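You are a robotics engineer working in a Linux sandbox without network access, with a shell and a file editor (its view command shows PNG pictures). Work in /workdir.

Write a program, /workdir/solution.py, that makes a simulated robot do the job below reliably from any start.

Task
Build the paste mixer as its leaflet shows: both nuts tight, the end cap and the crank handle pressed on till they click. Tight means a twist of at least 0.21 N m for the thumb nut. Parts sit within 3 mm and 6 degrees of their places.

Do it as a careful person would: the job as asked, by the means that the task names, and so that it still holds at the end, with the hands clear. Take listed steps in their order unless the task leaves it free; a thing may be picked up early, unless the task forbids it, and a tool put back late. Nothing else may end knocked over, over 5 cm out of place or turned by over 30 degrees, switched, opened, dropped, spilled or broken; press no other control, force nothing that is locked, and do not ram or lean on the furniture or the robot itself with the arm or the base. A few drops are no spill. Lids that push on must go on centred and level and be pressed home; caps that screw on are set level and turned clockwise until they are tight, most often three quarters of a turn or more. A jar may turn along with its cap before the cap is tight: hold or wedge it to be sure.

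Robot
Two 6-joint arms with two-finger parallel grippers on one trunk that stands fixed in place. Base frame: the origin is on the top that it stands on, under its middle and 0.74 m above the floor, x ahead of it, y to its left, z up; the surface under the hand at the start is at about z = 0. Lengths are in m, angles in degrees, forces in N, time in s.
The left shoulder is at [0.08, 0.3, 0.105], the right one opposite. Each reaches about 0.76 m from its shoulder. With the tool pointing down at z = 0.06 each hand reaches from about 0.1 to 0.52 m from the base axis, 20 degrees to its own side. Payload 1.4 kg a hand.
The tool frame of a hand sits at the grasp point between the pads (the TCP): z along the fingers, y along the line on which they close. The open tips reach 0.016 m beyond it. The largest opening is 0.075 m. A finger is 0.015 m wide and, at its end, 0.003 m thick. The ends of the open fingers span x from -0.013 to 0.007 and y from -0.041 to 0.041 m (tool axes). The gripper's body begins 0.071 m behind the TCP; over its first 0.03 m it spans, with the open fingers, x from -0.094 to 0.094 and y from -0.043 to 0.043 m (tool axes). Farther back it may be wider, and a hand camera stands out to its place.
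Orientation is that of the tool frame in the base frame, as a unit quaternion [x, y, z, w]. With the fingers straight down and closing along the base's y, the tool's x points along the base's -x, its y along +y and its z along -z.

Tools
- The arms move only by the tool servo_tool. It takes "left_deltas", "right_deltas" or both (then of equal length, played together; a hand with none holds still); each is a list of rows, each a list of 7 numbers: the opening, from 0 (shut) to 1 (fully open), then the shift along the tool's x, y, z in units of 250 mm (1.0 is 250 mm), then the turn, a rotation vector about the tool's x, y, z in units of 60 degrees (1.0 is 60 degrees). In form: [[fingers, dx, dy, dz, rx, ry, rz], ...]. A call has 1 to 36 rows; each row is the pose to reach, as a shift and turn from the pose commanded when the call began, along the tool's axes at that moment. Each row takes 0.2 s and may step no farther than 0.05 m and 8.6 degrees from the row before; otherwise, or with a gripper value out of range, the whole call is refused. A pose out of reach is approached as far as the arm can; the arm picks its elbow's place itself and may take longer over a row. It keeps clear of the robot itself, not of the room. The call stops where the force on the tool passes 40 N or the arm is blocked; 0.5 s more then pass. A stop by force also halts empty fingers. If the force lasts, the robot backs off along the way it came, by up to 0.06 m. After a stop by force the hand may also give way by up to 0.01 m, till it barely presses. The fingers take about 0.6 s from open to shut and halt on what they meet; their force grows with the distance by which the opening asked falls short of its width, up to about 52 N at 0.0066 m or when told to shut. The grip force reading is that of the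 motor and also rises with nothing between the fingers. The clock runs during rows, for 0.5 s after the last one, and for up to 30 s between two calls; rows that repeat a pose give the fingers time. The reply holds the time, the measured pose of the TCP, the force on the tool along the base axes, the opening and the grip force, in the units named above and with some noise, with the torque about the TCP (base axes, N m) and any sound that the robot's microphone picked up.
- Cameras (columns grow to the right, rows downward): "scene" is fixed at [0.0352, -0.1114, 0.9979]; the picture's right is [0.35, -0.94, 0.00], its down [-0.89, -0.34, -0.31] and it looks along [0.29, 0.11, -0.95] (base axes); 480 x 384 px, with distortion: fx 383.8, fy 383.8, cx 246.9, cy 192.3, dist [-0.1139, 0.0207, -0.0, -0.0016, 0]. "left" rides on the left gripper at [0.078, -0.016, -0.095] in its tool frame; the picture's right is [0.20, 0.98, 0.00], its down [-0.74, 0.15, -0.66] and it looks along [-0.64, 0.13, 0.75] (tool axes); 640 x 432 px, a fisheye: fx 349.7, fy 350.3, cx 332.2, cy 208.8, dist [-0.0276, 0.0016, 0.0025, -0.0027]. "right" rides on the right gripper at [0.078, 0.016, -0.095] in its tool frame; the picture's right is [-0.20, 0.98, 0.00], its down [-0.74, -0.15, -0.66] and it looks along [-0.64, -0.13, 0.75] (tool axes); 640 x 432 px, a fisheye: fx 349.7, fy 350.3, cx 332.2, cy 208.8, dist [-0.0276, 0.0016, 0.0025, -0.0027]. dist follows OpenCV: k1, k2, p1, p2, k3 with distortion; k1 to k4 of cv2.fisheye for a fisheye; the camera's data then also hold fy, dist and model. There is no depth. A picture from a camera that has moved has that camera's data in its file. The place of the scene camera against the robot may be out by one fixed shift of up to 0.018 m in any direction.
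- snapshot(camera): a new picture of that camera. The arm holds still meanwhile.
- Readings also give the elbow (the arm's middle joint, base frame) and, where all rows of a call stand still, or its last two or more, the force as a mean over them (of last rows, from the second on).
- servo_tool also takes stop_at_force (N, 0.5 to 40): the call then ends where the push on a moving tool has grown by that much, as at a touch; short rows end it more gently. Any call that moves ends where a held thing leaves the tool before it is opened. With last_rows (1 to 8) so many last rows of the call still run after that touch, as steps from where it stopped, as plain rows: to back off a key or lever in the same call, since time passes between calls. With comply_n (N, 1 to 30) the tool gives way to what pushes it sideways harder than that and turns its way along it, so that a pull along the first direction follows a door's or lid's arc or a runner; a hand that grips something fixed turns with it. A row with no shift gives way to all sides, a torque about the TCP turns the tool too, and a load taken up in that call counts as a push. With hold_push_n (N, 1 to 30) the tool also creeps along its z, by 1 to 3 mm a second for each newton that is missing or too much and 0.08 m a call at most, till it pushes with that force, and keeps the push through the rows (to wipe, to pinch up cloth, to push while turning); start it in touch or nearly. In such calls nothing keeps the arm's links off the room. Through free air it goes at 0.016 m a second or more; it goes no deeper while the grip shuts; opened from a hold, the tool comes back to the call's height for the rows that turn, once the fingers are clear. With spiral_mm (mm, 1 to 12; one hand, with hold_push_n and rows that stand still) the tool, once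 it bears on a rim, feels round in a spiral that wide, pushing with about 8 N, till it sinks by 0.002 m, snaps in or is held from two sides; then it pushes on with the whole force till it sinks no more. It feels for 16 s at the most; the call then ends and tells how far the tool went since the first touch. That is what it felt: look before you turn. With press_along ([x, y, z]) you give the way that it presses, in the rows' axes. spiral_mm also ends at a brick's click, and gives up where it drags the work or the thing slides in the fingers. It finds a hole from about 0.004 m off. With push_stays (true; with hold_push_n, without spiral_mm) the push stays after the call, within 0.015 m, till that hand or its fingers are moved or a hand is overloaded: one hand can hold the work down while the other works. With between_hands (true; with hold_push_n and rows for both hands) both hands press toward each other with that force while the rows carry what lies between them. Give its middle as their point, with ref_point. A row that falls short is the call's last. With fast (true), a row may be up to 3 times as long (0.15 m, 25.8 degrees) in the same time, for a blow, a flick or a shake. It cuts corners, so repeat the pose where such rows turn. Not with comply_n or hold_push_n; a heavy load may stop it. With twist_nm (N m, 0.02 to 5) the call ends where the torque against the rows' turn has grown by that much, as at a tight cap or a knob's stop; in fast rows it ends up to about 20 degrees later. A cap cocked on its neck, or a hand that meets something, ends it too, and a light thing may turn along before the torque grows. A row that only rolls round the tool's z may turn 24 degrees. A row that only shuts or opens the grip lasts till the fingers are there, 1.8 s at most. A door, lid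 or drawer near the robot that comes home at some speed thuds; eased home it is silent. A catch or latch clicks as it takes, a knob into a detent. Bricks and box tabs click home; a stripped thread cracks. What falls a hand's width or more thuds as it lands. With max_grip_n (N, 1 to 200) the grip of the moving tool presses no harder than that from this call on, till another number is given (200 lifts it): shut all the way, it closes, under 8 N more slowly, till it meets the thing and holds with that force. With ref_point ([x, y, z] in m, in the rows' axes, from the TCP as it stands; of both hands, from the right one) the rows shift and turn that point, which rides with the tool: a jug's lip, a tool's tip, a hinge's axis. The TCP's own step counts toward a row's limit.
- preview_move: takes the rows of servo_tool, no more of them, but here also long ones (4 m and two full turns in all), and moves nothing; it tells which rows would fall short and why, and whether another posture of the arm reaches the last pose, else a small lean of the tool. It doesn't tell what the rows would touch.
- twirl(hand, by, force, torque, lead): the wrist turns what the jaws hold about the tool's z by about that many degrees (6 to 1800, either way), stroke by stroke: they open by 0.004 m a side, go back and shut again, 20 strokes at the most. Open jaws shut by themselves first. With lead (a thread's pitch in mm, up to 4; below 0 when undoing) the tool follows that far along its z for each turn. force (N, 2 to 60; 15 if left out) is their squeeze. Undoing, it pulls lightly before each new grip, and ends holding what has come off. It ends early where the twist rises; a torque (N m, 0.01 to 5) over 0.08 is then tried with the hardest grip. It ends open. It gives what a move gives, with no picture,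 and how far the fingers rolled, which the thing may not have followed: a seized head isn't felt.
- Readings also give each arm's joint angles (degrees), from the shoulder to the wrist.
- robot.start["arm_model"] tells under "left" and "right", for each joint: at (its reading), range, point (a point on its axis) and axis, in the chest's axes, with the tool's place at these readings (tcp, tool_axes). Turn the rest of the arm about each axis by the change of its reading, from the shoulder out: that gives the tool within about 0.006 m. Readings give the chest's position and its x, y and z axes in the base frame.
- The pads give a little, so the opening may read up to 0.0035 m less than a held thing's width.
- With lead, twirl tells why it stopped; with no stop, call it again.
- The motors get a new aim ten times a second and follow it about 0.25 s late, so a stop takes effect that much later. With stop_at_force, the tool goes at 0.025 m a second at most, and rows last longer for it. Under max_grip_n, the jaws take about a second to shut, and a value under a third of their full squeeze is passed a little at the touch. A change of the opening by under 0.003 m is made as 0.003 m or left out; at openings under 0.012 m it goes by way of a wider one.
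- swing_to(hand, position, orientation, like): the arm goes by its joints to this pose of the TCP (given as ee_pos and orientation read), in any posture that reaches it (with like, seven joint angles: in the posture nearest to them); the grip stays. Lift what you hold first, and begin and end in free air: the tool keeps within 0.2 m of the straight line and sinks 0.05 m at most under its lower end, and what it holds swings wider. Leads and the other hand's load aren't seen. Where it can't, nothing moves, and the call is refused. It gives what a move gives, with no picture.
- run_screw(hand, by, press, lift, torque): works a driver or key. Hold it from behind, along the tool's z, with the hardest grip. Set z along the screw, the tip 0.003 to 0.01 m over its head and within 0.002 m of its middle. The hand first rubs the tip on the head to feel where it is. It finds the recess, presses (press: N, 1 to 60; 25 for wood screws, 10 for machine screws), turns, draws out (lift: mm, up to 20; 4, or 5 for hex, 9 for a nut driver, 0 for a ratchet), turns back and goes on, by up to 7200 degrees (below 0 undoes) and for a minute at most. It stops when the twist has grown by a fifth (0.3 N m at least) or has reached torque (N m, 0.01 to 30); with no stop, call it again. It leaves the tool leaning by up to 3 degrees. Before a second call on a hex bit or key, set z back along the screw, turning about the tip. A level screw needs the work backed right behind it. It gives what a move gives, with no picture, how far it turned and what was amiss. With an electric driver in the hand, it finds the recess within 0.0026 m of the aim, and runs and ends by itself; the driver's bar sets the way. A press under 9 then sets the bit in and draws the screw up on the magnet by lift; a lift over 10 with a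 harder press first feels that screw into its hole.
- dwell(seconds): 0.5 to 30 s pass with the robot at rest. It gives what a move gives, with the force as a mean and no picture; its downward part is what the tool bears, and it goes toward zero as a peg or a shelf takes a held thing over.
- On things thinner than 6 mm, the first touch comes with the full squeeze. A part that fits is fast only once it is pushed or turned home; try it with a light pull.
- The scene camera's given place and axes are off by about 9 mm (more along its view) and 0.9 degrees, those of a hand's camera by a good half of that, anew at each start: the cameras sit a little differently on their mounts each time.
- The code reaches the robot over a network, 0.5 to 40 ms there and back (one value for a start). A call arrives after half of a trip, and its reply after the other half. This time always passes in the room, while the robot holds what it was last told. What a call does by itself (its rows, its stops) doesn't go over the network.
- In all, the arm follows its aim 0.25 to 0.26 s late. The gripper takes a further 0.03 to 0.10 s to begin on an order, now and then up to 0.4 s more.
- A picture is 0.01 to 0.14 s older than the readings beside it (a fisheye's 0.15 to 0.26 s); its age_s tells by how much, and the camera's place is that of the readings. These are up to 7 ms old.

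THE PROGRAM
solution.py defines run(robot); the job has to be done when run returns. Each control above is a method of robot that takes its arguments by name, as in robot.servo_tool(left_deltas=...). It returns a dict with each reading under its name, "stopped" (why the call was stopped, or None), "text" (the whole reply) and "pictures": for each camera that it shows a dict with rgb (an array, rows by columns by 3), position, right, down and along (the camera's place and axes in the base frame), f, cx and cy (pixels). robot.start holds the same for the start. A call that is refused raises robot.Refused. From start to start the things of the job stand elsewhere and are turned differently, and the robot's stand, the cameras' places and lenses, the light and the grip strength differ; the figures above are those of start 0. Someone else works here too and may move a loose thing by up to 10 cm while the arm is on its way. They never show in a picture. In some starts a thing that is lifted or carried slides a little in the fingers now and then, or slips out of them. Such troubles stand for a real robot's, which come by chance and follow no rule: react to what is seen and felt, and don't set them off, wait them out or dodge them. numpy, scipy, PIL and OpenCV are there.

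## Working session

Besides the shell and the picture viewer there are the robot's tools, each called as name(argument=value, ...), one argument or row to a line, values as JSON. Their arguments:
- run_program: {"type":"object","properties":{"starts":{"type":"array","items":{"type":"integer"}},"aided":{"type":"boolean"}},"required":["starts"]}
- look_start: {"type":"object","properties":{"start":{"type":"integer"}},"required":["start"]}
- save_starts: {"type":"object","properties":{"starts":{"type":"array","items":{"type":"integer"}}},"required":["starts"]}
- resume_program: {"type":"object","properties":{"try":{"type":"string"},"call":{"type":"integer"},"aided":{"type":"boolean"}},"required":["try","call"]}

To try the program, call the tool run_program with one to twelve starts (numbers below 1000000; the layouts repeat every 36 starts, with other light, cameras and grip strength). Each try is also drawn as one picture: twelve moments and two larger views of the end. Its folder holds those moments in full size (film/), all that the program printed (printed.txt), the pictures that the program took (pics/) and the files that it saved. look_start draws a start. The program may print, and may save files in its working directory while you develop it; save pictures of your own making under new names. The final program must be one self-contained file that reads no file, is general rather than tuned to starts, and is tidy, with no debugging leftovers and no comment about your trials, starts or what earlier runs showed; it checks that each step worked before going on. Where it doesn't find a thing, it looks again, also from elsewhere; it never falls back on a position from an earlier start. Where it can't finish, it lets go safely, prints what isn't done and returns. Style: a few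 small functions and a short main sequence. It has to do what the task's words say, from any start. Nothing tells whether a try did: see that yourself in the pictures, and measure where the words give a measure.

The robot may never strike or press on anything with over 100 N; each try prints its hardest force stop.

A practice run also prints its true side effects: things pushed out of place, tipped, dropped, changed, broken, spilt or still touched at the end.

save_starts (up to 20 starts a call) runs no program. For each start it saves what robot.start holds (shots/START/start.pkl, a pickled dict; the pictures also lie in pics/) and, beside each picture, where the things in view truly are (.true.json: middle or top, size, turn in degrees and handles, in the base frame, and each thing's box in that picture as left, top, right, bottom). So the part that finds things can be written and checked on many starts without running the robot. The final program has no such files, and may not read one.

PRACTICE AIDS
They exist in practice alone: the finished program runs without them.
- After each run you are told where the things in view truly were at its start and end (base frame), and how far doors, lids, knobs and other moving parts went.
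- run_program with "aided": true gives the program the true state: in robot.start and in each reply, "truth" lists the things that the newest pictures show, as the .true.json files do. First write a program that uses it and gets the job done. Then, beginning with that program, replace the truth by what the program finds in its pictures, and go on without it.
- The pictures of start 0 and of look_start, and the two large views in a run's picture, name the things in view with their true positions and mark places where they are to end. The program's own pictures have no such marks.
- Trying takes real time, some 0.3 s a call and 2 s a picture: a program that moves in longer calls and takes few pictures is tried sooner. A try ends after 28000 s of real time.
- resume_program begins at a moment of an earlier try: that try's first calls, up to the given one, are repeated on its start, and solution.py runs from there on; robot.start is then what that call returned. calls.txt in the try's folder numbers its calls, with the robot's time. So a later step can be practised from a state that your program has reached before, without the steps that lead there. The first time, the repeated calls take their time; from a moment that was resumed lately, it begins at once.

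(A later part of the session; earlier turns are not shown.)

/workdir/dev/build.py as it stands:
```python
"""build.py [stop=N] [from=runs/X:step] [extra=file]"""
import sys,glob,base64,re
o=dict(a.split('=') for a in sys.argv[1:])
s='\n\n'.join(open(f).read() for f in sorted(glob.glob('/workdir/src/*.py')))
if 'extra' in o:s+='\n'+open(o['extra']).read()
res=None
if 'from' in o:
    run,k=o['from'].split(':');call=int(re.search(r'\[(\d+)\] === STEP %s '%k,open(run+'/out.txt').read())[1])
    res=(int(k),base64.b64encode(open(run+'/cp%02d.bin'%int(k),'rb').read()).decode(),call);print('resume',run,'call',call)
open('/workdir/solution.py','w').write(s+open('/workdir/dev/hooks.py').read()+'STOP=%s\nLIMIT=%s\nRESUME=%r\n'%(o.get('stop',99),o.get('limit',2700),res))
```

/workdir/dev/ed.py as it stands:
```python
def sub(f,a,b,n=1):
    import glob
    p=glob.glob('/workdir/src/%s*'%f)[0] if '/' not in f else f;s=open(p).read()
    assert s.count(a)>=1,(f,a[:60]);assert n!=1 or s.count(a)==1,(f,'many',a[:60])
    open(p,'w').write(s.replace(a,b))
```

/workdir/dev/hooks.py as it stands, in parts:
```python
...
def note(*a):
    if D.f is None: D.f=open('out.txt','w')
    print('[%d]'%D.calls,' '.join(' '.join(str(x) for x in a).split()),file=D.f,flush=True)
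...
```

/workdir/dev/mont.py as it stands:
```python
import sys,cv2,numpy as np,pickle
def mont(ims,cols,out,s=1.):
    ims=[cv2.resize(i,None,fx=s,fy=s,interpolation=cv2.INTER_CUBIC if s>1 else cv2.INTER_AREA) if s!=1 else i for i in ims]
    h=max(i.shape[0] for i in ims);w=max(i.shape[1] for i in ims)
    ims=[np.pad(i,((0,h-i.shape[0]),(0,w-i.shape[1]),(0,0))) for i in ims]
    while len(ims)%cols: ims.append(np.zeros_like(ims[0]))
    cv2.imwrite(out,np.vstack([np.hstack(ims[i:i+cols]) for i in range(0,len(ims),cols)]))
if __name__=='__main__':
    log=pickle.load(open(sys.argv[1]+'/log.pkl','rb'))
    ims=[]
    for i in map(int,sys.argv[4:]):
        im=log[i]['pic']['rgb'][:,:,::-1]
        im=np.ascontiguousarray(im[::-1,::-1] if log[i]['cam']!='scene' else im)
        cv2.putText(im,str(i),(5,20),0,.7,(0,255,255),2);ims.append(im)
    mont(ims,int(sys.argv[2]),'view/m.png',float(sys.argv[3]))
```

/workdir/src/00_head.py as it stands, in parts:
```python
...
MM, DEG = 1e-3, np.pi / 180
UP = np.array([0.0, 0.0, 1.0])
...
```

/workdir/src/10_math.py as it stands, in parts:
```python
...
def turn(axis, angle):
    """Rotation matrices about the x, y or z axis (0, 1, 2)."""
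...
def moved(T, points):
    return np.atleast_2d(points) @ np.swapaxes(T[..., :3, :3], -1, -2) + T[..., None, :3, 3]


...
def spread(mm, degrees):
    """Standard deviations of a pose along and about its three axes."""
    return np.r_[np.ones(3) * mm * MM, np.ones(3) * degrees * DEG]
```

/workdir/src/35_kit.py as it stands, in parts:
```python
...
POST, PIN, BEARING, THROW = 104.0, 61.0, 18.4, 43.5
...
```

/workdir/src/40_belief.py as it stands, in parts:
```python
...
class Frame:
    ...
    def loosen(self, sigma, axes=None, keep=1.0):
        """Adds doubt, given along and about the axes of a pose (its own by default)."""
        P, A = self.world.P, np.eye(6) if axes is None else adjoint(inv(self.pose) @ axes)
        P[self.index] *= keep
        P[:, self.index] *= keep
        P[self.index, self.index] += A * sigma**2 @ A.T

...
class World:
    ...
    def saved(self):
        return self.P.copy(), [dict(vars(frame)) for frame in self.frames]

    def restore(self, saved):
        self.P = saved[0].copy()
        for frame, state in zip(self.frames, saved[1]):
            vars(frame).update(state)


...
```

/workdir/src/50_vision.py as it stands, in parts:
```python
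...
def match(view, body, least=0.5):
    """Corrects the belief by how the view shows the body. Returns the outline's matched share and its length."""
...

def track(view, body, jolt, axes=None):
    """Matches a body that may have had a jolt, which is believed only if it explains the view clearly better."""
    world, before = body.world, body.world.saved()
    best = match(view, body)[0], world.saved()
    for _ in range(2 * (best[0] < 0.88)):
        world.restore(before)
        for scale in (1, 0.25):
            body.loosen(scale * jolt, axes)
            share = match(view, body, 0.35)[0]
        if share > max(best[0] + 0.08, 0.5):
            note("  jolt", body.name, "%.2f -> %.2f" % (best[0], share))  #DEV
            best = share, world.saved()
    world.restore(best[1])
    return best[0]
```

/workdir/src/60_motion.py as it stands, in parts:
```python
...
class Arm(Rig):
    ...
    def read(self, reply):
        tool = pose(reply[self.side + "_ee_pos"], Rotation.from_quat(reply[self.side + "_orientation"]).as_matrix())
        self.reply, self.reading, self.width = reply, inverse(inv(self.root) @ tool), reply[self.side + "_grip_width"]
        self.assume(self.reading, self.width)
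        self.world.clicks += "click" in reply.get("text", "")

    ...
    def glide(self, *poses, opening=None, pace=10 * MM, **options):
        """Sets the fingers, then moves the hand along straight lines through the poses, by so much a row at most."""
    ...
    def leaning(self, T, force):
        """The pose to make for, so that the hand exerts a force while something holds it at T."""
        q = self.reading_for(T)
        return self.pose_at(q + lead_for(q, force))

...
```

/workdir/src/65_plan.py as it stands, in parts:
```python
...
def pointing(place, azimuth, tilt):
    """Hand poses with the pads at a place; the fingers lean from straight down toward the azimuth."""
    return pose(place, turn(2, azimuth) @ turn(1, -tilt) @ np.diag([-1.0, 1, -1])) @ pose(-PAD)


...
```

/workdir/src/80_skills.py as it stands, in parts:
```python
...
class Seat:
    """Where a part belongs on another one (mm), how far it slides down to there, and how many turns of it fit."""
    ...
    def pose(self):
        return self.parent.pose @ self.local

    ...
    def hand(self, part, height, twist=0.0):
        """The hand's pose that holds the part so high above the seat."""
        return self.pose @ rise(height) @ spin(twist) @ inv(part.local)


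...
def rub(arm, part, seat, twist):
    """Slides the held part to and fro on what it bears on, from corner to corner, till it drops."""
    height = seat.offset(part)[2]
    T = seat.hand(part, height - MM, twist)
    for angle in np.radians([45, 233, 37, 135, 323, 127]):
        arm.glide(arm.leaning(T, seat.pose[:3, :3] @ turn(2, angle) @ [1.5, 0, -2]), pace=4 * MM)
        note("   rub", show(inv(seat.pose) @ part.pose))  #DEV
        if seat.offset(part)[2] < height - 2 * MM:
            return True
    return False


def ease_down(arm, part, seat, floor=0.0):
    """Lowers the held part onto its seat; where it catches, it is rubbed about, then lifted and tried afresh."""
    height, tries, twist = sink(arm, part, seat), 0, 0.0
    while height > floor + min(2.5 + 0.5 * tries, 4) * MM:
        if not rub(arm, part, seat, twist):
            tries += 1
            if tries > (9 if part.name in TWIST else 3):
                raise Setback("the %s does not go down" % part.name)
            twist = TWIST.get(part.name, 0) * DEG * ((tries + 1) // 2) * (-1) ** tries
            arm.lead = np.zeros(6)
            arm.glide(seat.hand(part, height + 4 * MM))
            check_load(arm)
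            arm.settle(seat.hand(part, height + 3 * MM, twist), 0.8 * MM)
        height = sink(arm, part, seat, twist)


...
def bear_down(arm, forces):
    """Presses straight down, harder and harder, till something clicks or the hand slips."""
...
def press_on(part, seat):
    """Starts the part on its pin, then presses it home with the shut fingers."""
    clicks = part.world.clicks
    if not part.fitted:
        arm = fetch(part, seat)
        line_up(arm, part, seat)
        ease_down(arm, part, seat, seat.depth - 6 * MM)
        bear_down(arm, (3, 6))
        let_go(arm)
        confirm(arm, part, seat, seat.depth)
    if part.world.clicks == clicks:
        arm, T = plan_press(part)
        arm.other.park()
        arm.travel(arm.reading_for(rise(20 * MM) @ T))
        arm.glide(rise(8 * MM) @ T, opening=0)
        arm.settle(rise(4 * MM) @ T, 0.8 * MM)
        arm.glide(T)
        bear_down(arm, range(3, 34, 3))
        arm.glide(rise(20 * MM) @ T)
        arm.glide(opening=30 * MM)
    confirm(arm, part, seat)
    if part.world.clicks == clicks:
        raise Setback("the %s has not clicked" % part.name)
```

View /workdir/view/m.png

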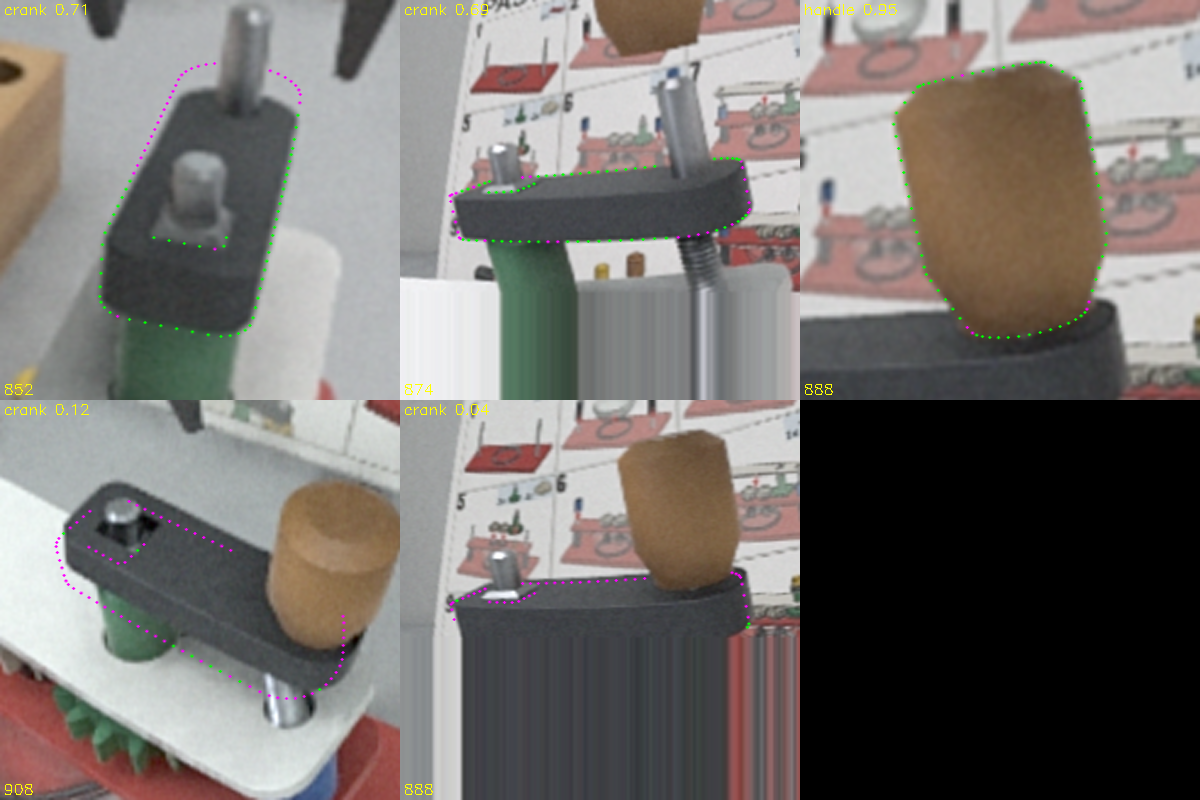

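```bash
cd /workdir && cat > /tmp/e.py <<'E'
import sys;sys.path.insert(0,'/workdir/dev')
from ed import sub
sub('90','''    yield "handle", press_on, Seat(crank, THROW, 10, 20)
    yield "cap", press_on, Seat(drive, 0, 59, 10)
''','''    yield "cap", press_on, Seat(drive, 0, 59, 10)
    yield "handle", press_on, Seat(crank, THROW, 10, 20)
''')
sub('65','''    top = moved(part.pose, part.size[2] * UP)[0]
    hands = pointing(top, np.radians(np.arange(0, 360, 15)), np.radians(np.arange(0, 51, 5))[:, None]).reshape(-1, 4, 4)
    tips = moved(hands, TIPS[:2])
    hands[:, :3, 3] += top - np.c_[tips.mean(1)[:, :2], tips[..., 2].min(1)]
''','''    top = moved(part.pose, part.size[2] * UP)[0]
    if part.name == "handle":
        top -= 4 * MM * part.parent.pose[:3, 0]
    hands = pointing(top, np.radians(np.arange(0, 360, 15)), np.radians(np.arange(10, 51, 5))[:, None]).reshape(-1, 4, 4)
    hands[:, :3, 3] += top - moved(hands, TIPS[0])[:, 0]
''')
sub('80','range(3, 34, 3)','range(3, 40, 3)')
E
python3 /tmp/e.py; python3 dev/build.py from=runs/019_start8:15 limit=600
```

```text
resume runs/019_start8 call 813
```

resume_program(
  try="016_start8",
  call=813,
  aided=true,
)

```text
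start 8: the program ran to its end; ended at 1022 s after 218 calls; force stops 0; side effects: mx tip is still touched; picture: runs/022_start8/film.png
truly, at the start (base frame, m): mixer base middle [0.355, 0.03, 0.066], turned -90.0 degrees; mixer bowl middle [0.224, 0.305, 0.024], turned 85.0 degrees; gear deck middle [0.39, 0.315, 0.025], turned -93.0 degrees; gear cover middle [0.471, 0.31, 0.015], turned -93.0 degrees; long sleeve middle [0.46, 0.154, 0.028], turned -96.0 degrees; short sleeve middle [0.218, 0.095, 0.015], turned -10.0 degrees; beater middle [0.372, -0.212, 0.013], turned 158.0 degrees; small gear middle [0.329, -0.364, 0.01], turned 64.0 degrees; long sleeve middle [0.232, -0.036, 0.028], turned 10.0 degrees; short sleeve middle [0.362, -0.298, 0.015], turned 57.0 degrees; beater middle [0.117, -0.129, 0.013], turned 93.0 degrees; small gear middle [0.561, -0.223, 0.01], turned 59.0 degrees; bush middle [0.223, 0.199, 0.004], turned -11.0 degrees; drive gear middle [0.214, -0.406, 0.035], turned -122.0 degrees; crank arm middle [0.166, -0.053, 0.015], turned 8.0 degrees; thumb nut middle [0.496, -0.005, 0.007], turned -20.0 degrees
truly, at the end (base frame, m): mixer base middle [0.355, 0.03, 0.066], turned -90.0 degrees; mixer bowl middle [0.356, 0.027, 0.04], turned -52.0 degrees; gear deck middle [0.355, 0.03, 0.085], turned -90.0 degrees; gear cover middle [0.356, 0.03, 0.111], turned -90.0 degrees; beater middle [0.355, 0.049, 0.064], turned 134.0 degrees; small gear middle [0.356, 0.012, 0.096], turned 131.0 degrees; long sleeve middle [0.355, -0.074, 0.044], turned -19.0 degrees; short sleeve middle [0.355, -0.074, 0.093], turned 118.0 degrees; beater middle [0.356, 0.012, 0.064], turned 133.0 degrees; small gear middle [0.355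, 0.049, 0.096], turned 42.0 degrees; drive gear middle [0.356, -0.031, 0.12], turned 0.0 degrees; crank arm middle [0.356, -0.052, 0.148], turned -90.0 degrees; thumb nut middle [0.355, 0.134, 0.127], turned 11.0 degrees; thumb nut middle [0.099, -0.076, 0.007], turned 81.0 degrees; crank handle middle [0.227, -0.292, 0.011], turned -26.0 degrees; end cap middle [0.356, -0.031, 0.153], turned -27.0 degrees
cap: the cap does not go down
cap: the cap has not clicked
cap: the cap has not clicked
```

```bash
cd /workdir && cat $(ls -d runs/* | tail -1)/out.txt | cut -c1-250 | head -80
```

```text
[813] === STEP 15 crank t 0 real 0 cpu 0
[813] plan crank left cost 2.6 2 tilt 30
[825] gripped crank width 21.2 off [ 0.1 -0.2 -1.1] | err [-0.5 0.1 0.3] tilt 0/0 dyaw -1
[827] held 1.00 [-0.5 0.2 -0.3 -0.4 -0.4 -0.4] w 21.2 | err [-0.5 0.9 1.4] tilt 0/1 dyaw -1
[830] held 0.93 [-0.1 0. 0.1 0.2 0.1 0.2] w 21.2 | err [1. 0.5 0.8] tilt 0/1 dyaw 0
[830] parent 0.73 [60.9 0.5 13.8 -0.1 -0.1 0.4] | err [-0.3 -0.5 -0.1] tilt 0/0 dyaw 1
[834] held 0.94 [-0. 0. 0.1 0.1 0. 0.1] w 21.2 | err [1.3 0.1 1.1] tilt 0/1 dyaw 0
[834] parent 0.77 [60.8 0.6 13.8 -0. -0.3 0.4] | err [-0.5 -0.5 -0.1] tilt 0/0 dyaw 1
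[843] sunk [ 0.5 0.8 -0.1] twist 0 [1.4, -3.2, 1.6] | err [0.8 0.5 1.4] tilt 0/0 dyaw 1
[846] jolt crank 0.76 -> 0.99
[846] FITTED crank 0.99 [ 1.9 -1. -0.5 -0.1 3.9 -0.2] | err [ 0.3 -1.3 0.5] tilt 4/4 dyaw 0
[846] === STEP 16 cap t 848 real 43 cpu 1
[846] plan cap right cost 1.8 2 tilt 40
[858] gripped cap width 17.0 off [-1.1 0.1 -0.9] | err [ 0.7 -0. -1.2] tilt 0/0
[860] held 0.78 [-1.1 -0.2 -1.1 0.1 0.1 -0.1] w 17.0 | -
[863] jolt cap 0.61 -> 0.75
[863] held 0.75 [ 0.1 0. 1.6 -0.4 8.6 0.4] w 17.0 | -
[863] jolt drive gear 0.50 -> 0.77
[863] parent 0.77 [60.4 0.5 13.7 -1.5 0.9 1.9] | err [-1.2 0.4 -0.3] tilt 2/2 dyaw 2
[868] held 0.71 [ 0. 0. -0. 0. 0.1 -0. ] w 17.0 | -
[868] jolt drive gear 0.72 -> 0.84
[868] parent 0.84 [60.6 1.1 13.8 -1.7 0.4 0.7] | err [-1.3 1.1 -0.2] tilt 2/2 dyaw 1
[872] sunk [ 4. 3.7 10.1] twist 0 [2.9, 1.0, 4.7] | -
[873] rub [ 0.9 2. 9.6 0.6 -0.5 0.1]
[874] rub [-1.3 -1.7 8.9 -0.4 0.3 -0.1]
[875] rub [ 1.2 1.2 9.3 0.1 -0.2 0. ]
[876] rub [-3.1 3.5 9.3 0.5 0.5 0.8]
[877] rub [ 2.8 -1.7 9.3 -0.4 -0.5 -0.4]
[878] rub [-3.1 2.2 9.1 0.4 0.8 0.6]
[880] held 0.69 [ 0. 0. 0. 0.1 -0. -0.1] w 17.0 | -
[886] sunk [ 3.7 3.5 10. ] twist -0 [1.4, 0.9, 3.8] | -
[887] rub [ 2. 2.9 9.9 0.4 -0.4 0.2]
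[888] rub [-1. -1.3 9.2 -0.5 0.3 0.2]
[889] rub [ 2.3 1. 9.6 0.1 -0.4 0.2]
[890] rub [-1.5 3.2 9.1 0.3 0.5 0.6]
[891] rub [ 4.1 -2.3 9.7 -0.5 -0.5 -0.7]
[892] rub [-1.8 2.8 9.1 0.4 0.5 0.5]
[894] held 0.75 [ 0. 0. 0.1 0. -0.1 -0. ] w 17.0 | -
[902] sunk [ 3.9 4. 10. ] twist 0 [0.0, 1.0, 2.5] | -
[903] rub [ 2.7 3.5 9.7 0.7 -0.8 0.2]
[904] rub [-0.9 -1.4 9.2 -0.6 0.4 -0.2]
[905] rub [ 2.3 1.7 9.7 0.3 -0.2 -0.3]
[906] rub [-2.7 3.4 9.3 0.3 0.8 0.7]
[907] rub [ 3.9 -2.6 9.9 -0.6 -0.6 -0.7]
[908] rub [-2.1 3.6 9.2 0.4 0.6 0.6]
[910] held 0.63 [-0. -0. 0.1 0. 0.1 -0. ] w 17.0 | -
[919] sunk [5.1 3. 9.6] twist -0 [1.0, 0.6, 0.9] | -
[920] rub [ 3.8 2.3 9.4 0.7 -0.6 0.1]
[921] rub [ 0.8 -0.2 9. -0.2 -0.1 -0.1]
[922] rub [ 4.1 1.6 9.4 0.4 -0.7 -0.1]
[923] rub [-1. 4. 9.3 0.8 0.2 0.9]
[924] rub [ 4.6 -1.6 9.7 -0.3 -0.7 -0.7]
[925] rub [-1.9 3.9 9.4 0.5 0.5 0.9]
[925] SETBACK the cap does not go down
[928] held 0.77 [-0. -0. -0. -0. 0.2 0. ] w 17.0 | err [-2.6 -1.6 -0.5] tilt 0/9
[932] plan cap right cost 1.3 2 tilt 20
[945] gripped cap width 17.0 off [-1.2 0.1 -1.1] | err [-1.3 -0.3 -1.2] tilt 0/0
[947] held 1.00 [-1.1 -0.3 -1.9 0.4 -0.5 -0.3] w 17.0 | err [-0.2 -0.1 -0.6] tilt 0/0
[950] held 0.96 [ 0.2 0.1 -0.3 0.1 -0.4 -0. ] w 17.0 | -
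[950] parent 0.76 [61.7 -0.6 14. -2.7 -0.1 -1.2] | err [-0.5 0.9 0.1] tilt 3/3 dyaw -1
[956] held 1.00 [ 0.2 0. -0.2 0. -0.1 0. ] w 17.0 | err [ 0.8 -0.1 0.3] tilt 3/4
[956] jolt drive gear 0.74 -> 0.89
[956] parent 0.89 [61.4 -0.2 14. -0. 2.8 -0.6] | err [ 1. -0.3 0.1] tilt 3/3 dyaw -0
[966] sunk [2.3 3.1 2. ] twist 0 [2.4, 1.8, 4.1] | err [ 0.4 -0.3 -0.3] tilt 4/4
[967] press 3 [-0.8 -1.4 0.1] [-1.9, -0.6, -0.4] [(0.148, -90.0, 5), (0.011, -26.0, 90), (0.155, -27.0, 3)]
[968] press 6 [-0.6 -1.1 -0.3] [0.7, 1.2, 4.2] [(0.148, -90.0, 4), (0.011, -26.0, 90), (0.154, -27.0, 4)]
[972] FITTED cap 1.00 [ 0.5 1.2 2.4 0.8 -0.2 0. ] | -
[972] press right cost 0.7 tilt 20 [ 0. 5.4 3.9 3.9 -0. 0. ]
[980] press 3 [ 0.1 0. -0.1] [1.9, 0.8, 2.2] [(0.148, -90.0, 5), (0.011, -26.0, 90)]
[981] press 6 [ 0.5 0.5 -0.6] [-0.4, 0.8, 3.3] [(0.148, -90.0, 4), (0.011, -26.0, 90)]
[982] press 9 [ 0.1 2.1 -1.1] [-4.0, -3.7, 1.7] [(0.148, -90.0, 3), (0.011, -26.0, 90)]
[983] press 12 [ 0.5 1.5 -1.3] [1.5, 0.8, 11.0] [(0.148, -90.0, 3), (0.011, -26.0, 90)]
[984] press 15 [ 0.9 1. -1.5] [2.2, 1.0, 13.4] [(0.148, -90.0, 3), (0.011, -26.0, 90)]
[985] !! servo_tool None [('heard', 'snap')]
[985] press 18 [-0.2 2.2 -2.8] [1.5, 2.1, 16.1] [(0.148, -90.0, 3), (0.011, -26.0, 90)]
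[986] press 21 [-0.4 2. -3.1] [2.1, 1.1, 17.1] [(0.148, -90.0, 3), (0.011, -26.0, 90)]
[987] press 24 [ 0.9 0.5 -3.8] [-3.6, -1.8, 17.0] [(0.148, -90.0, 2), (0.011, -26.0, 90)]
[988] press 27 [ 0.1 0.2 -3.9] [-2.2, -2.2, 18.1] [(0.148, -90.0, 2), (0.011, -26.0, 90)]
[989] press 30 [-0.4 -0.1 -6.1] [-0.1, -0.6, 22.2] [(0.148, -90.0, 2), (0.011, -26.0, 90)]
[990] press 33 [-0.8 0.3 -9. ] [-0.6, 0.3, 24.5] [(0.148, -90.0, 2), (0.011, -26.0, 90)]
```

```bash
cd /workdir && python3 dev/sh.py 022 4 300 857:cap 860:cap 863:cap 868:cap 928:cap 947:cap 950:cap 956:drive 2>&1 | tail -3
```

```text
(no output)
```

View /workdir/view/m.png

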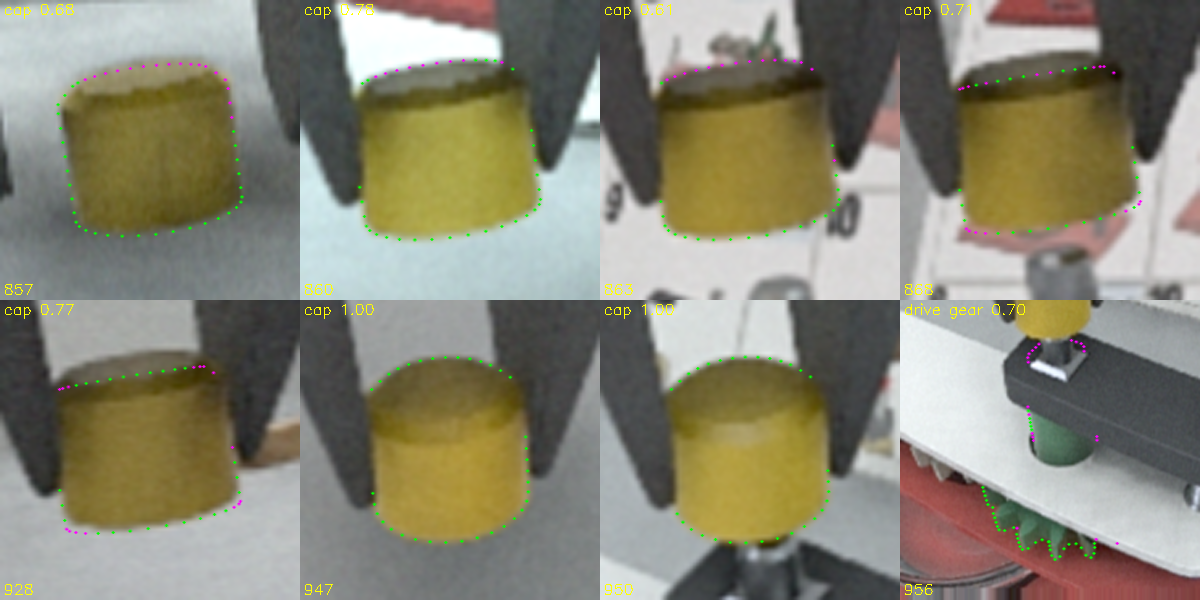

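```bash
cd /workdir && cat > /tmp/e.py <<'E'
import sys;sys.path.insert(0,'/workdir/dev')
from ed import sub
sub('60','self.world.clicks += "click" in reply.get("text", "")','self.world.clicks += any(sound in str(reply.get("heard")) for sound in ("snap", "click"))')
s=open('/workdir/src/50_vision.py').read()
s=s[:s.index('def track')]+'''def track(view, body, jolt, axes=None):
    """Matches a body that may have had a jolt, which is believed only if it halves the outline's misfit."""
    world, before = body.world, body.world.saved()
    calm = match(view, body)[0]
    best = calm, world.saved()
    for _ in range(2 * (calm < 0.88)):
        world.restore(before)
        for scale in (1, 0.25):
            body.loosen(scale * jolt, axes)
            share = match(view, body, 0.35)[0]
        if share > max(best[0], (1 + calm) / 2):
            note("  jolt", body.name, "%.2f -> %.2f" % (best[0], share))  #DEV
            best = share, world.saved()
    world.restore(best[1])
    return best[0]
'''
open('/workdir/src/50_vision.py','w').write(s)
sub('80','''    for angle in np.radians([45, 233, 37, 135, 323, 127]):
        arm.glide(arm.leaning(T, seat.pose[:3, :3] @ turn(2, angle) @ [1.5, 0, -2]), pace=4 * MM)''','''    for angle, force in zip(np.radians([45, 233, 37, 135, 323, 127, 280, 80, 190, 0]), np.linspace(1.5, 2.5, 10)):
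        arm.glide(arm.leaning(T, seat.pose[:3, :3] @ turn(2, angle) @ [force, 0, -2]), pace=4 * MM)''')
sub('80','''            arm.glide(seat.hand(part, height + 4 * MM))
''','''            arm.glide(seat.hand(part, height + 4 * MM))
            part.loosen(spread([1, 0.2, 1], [1, 3, 1]), arm.pads)
''')
sub('80','        bear_down(arm, (3, 6))\n','')
sub('80','seat.depth - 6 * MM)','3 * MM)')
E
python3 /tmp/e.py; python3 dev/build.py limit=5000
cat > dev/sum.py <<'E'
"""sum.py RUNPREFIX : one-line-per-trouble summary"""
import sys,glob,re
for d in sorted(glob.glob('/workdir/runs/%s_start*'%sys.argv[1]),key=lambda d:int(d.split('start')[1])):
    try:L=open(d+'/out.txt').read().splitlines()
    except Exception: print(d,'no out');continue
    print('##',d.split('/')[-1],L[-1]);step='';rubs={};stops=[]
    for l in L:
        if '=== STEP' in l: step=' '.join(l.split(' t ')[0].split()[3:])
        if ' rub ' in l: rubs[step]=rubs.get(step,0)+1
        if ' plan ' in l and ' stop ' in l: stops.append(step)
        if 'Traceback' in l: print('  ',step,'|',l[-330:])
        elif 'SETBACK' in l or '!!' in l or 'LIMIT' in l: print('  ',step,'|',l[:130].replace('servo_tool ',''))
    print('   last',step,'| rubs',rubs,'| relays',[s.split()[0] for s in stops])
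E
```

```text
(no output)
```

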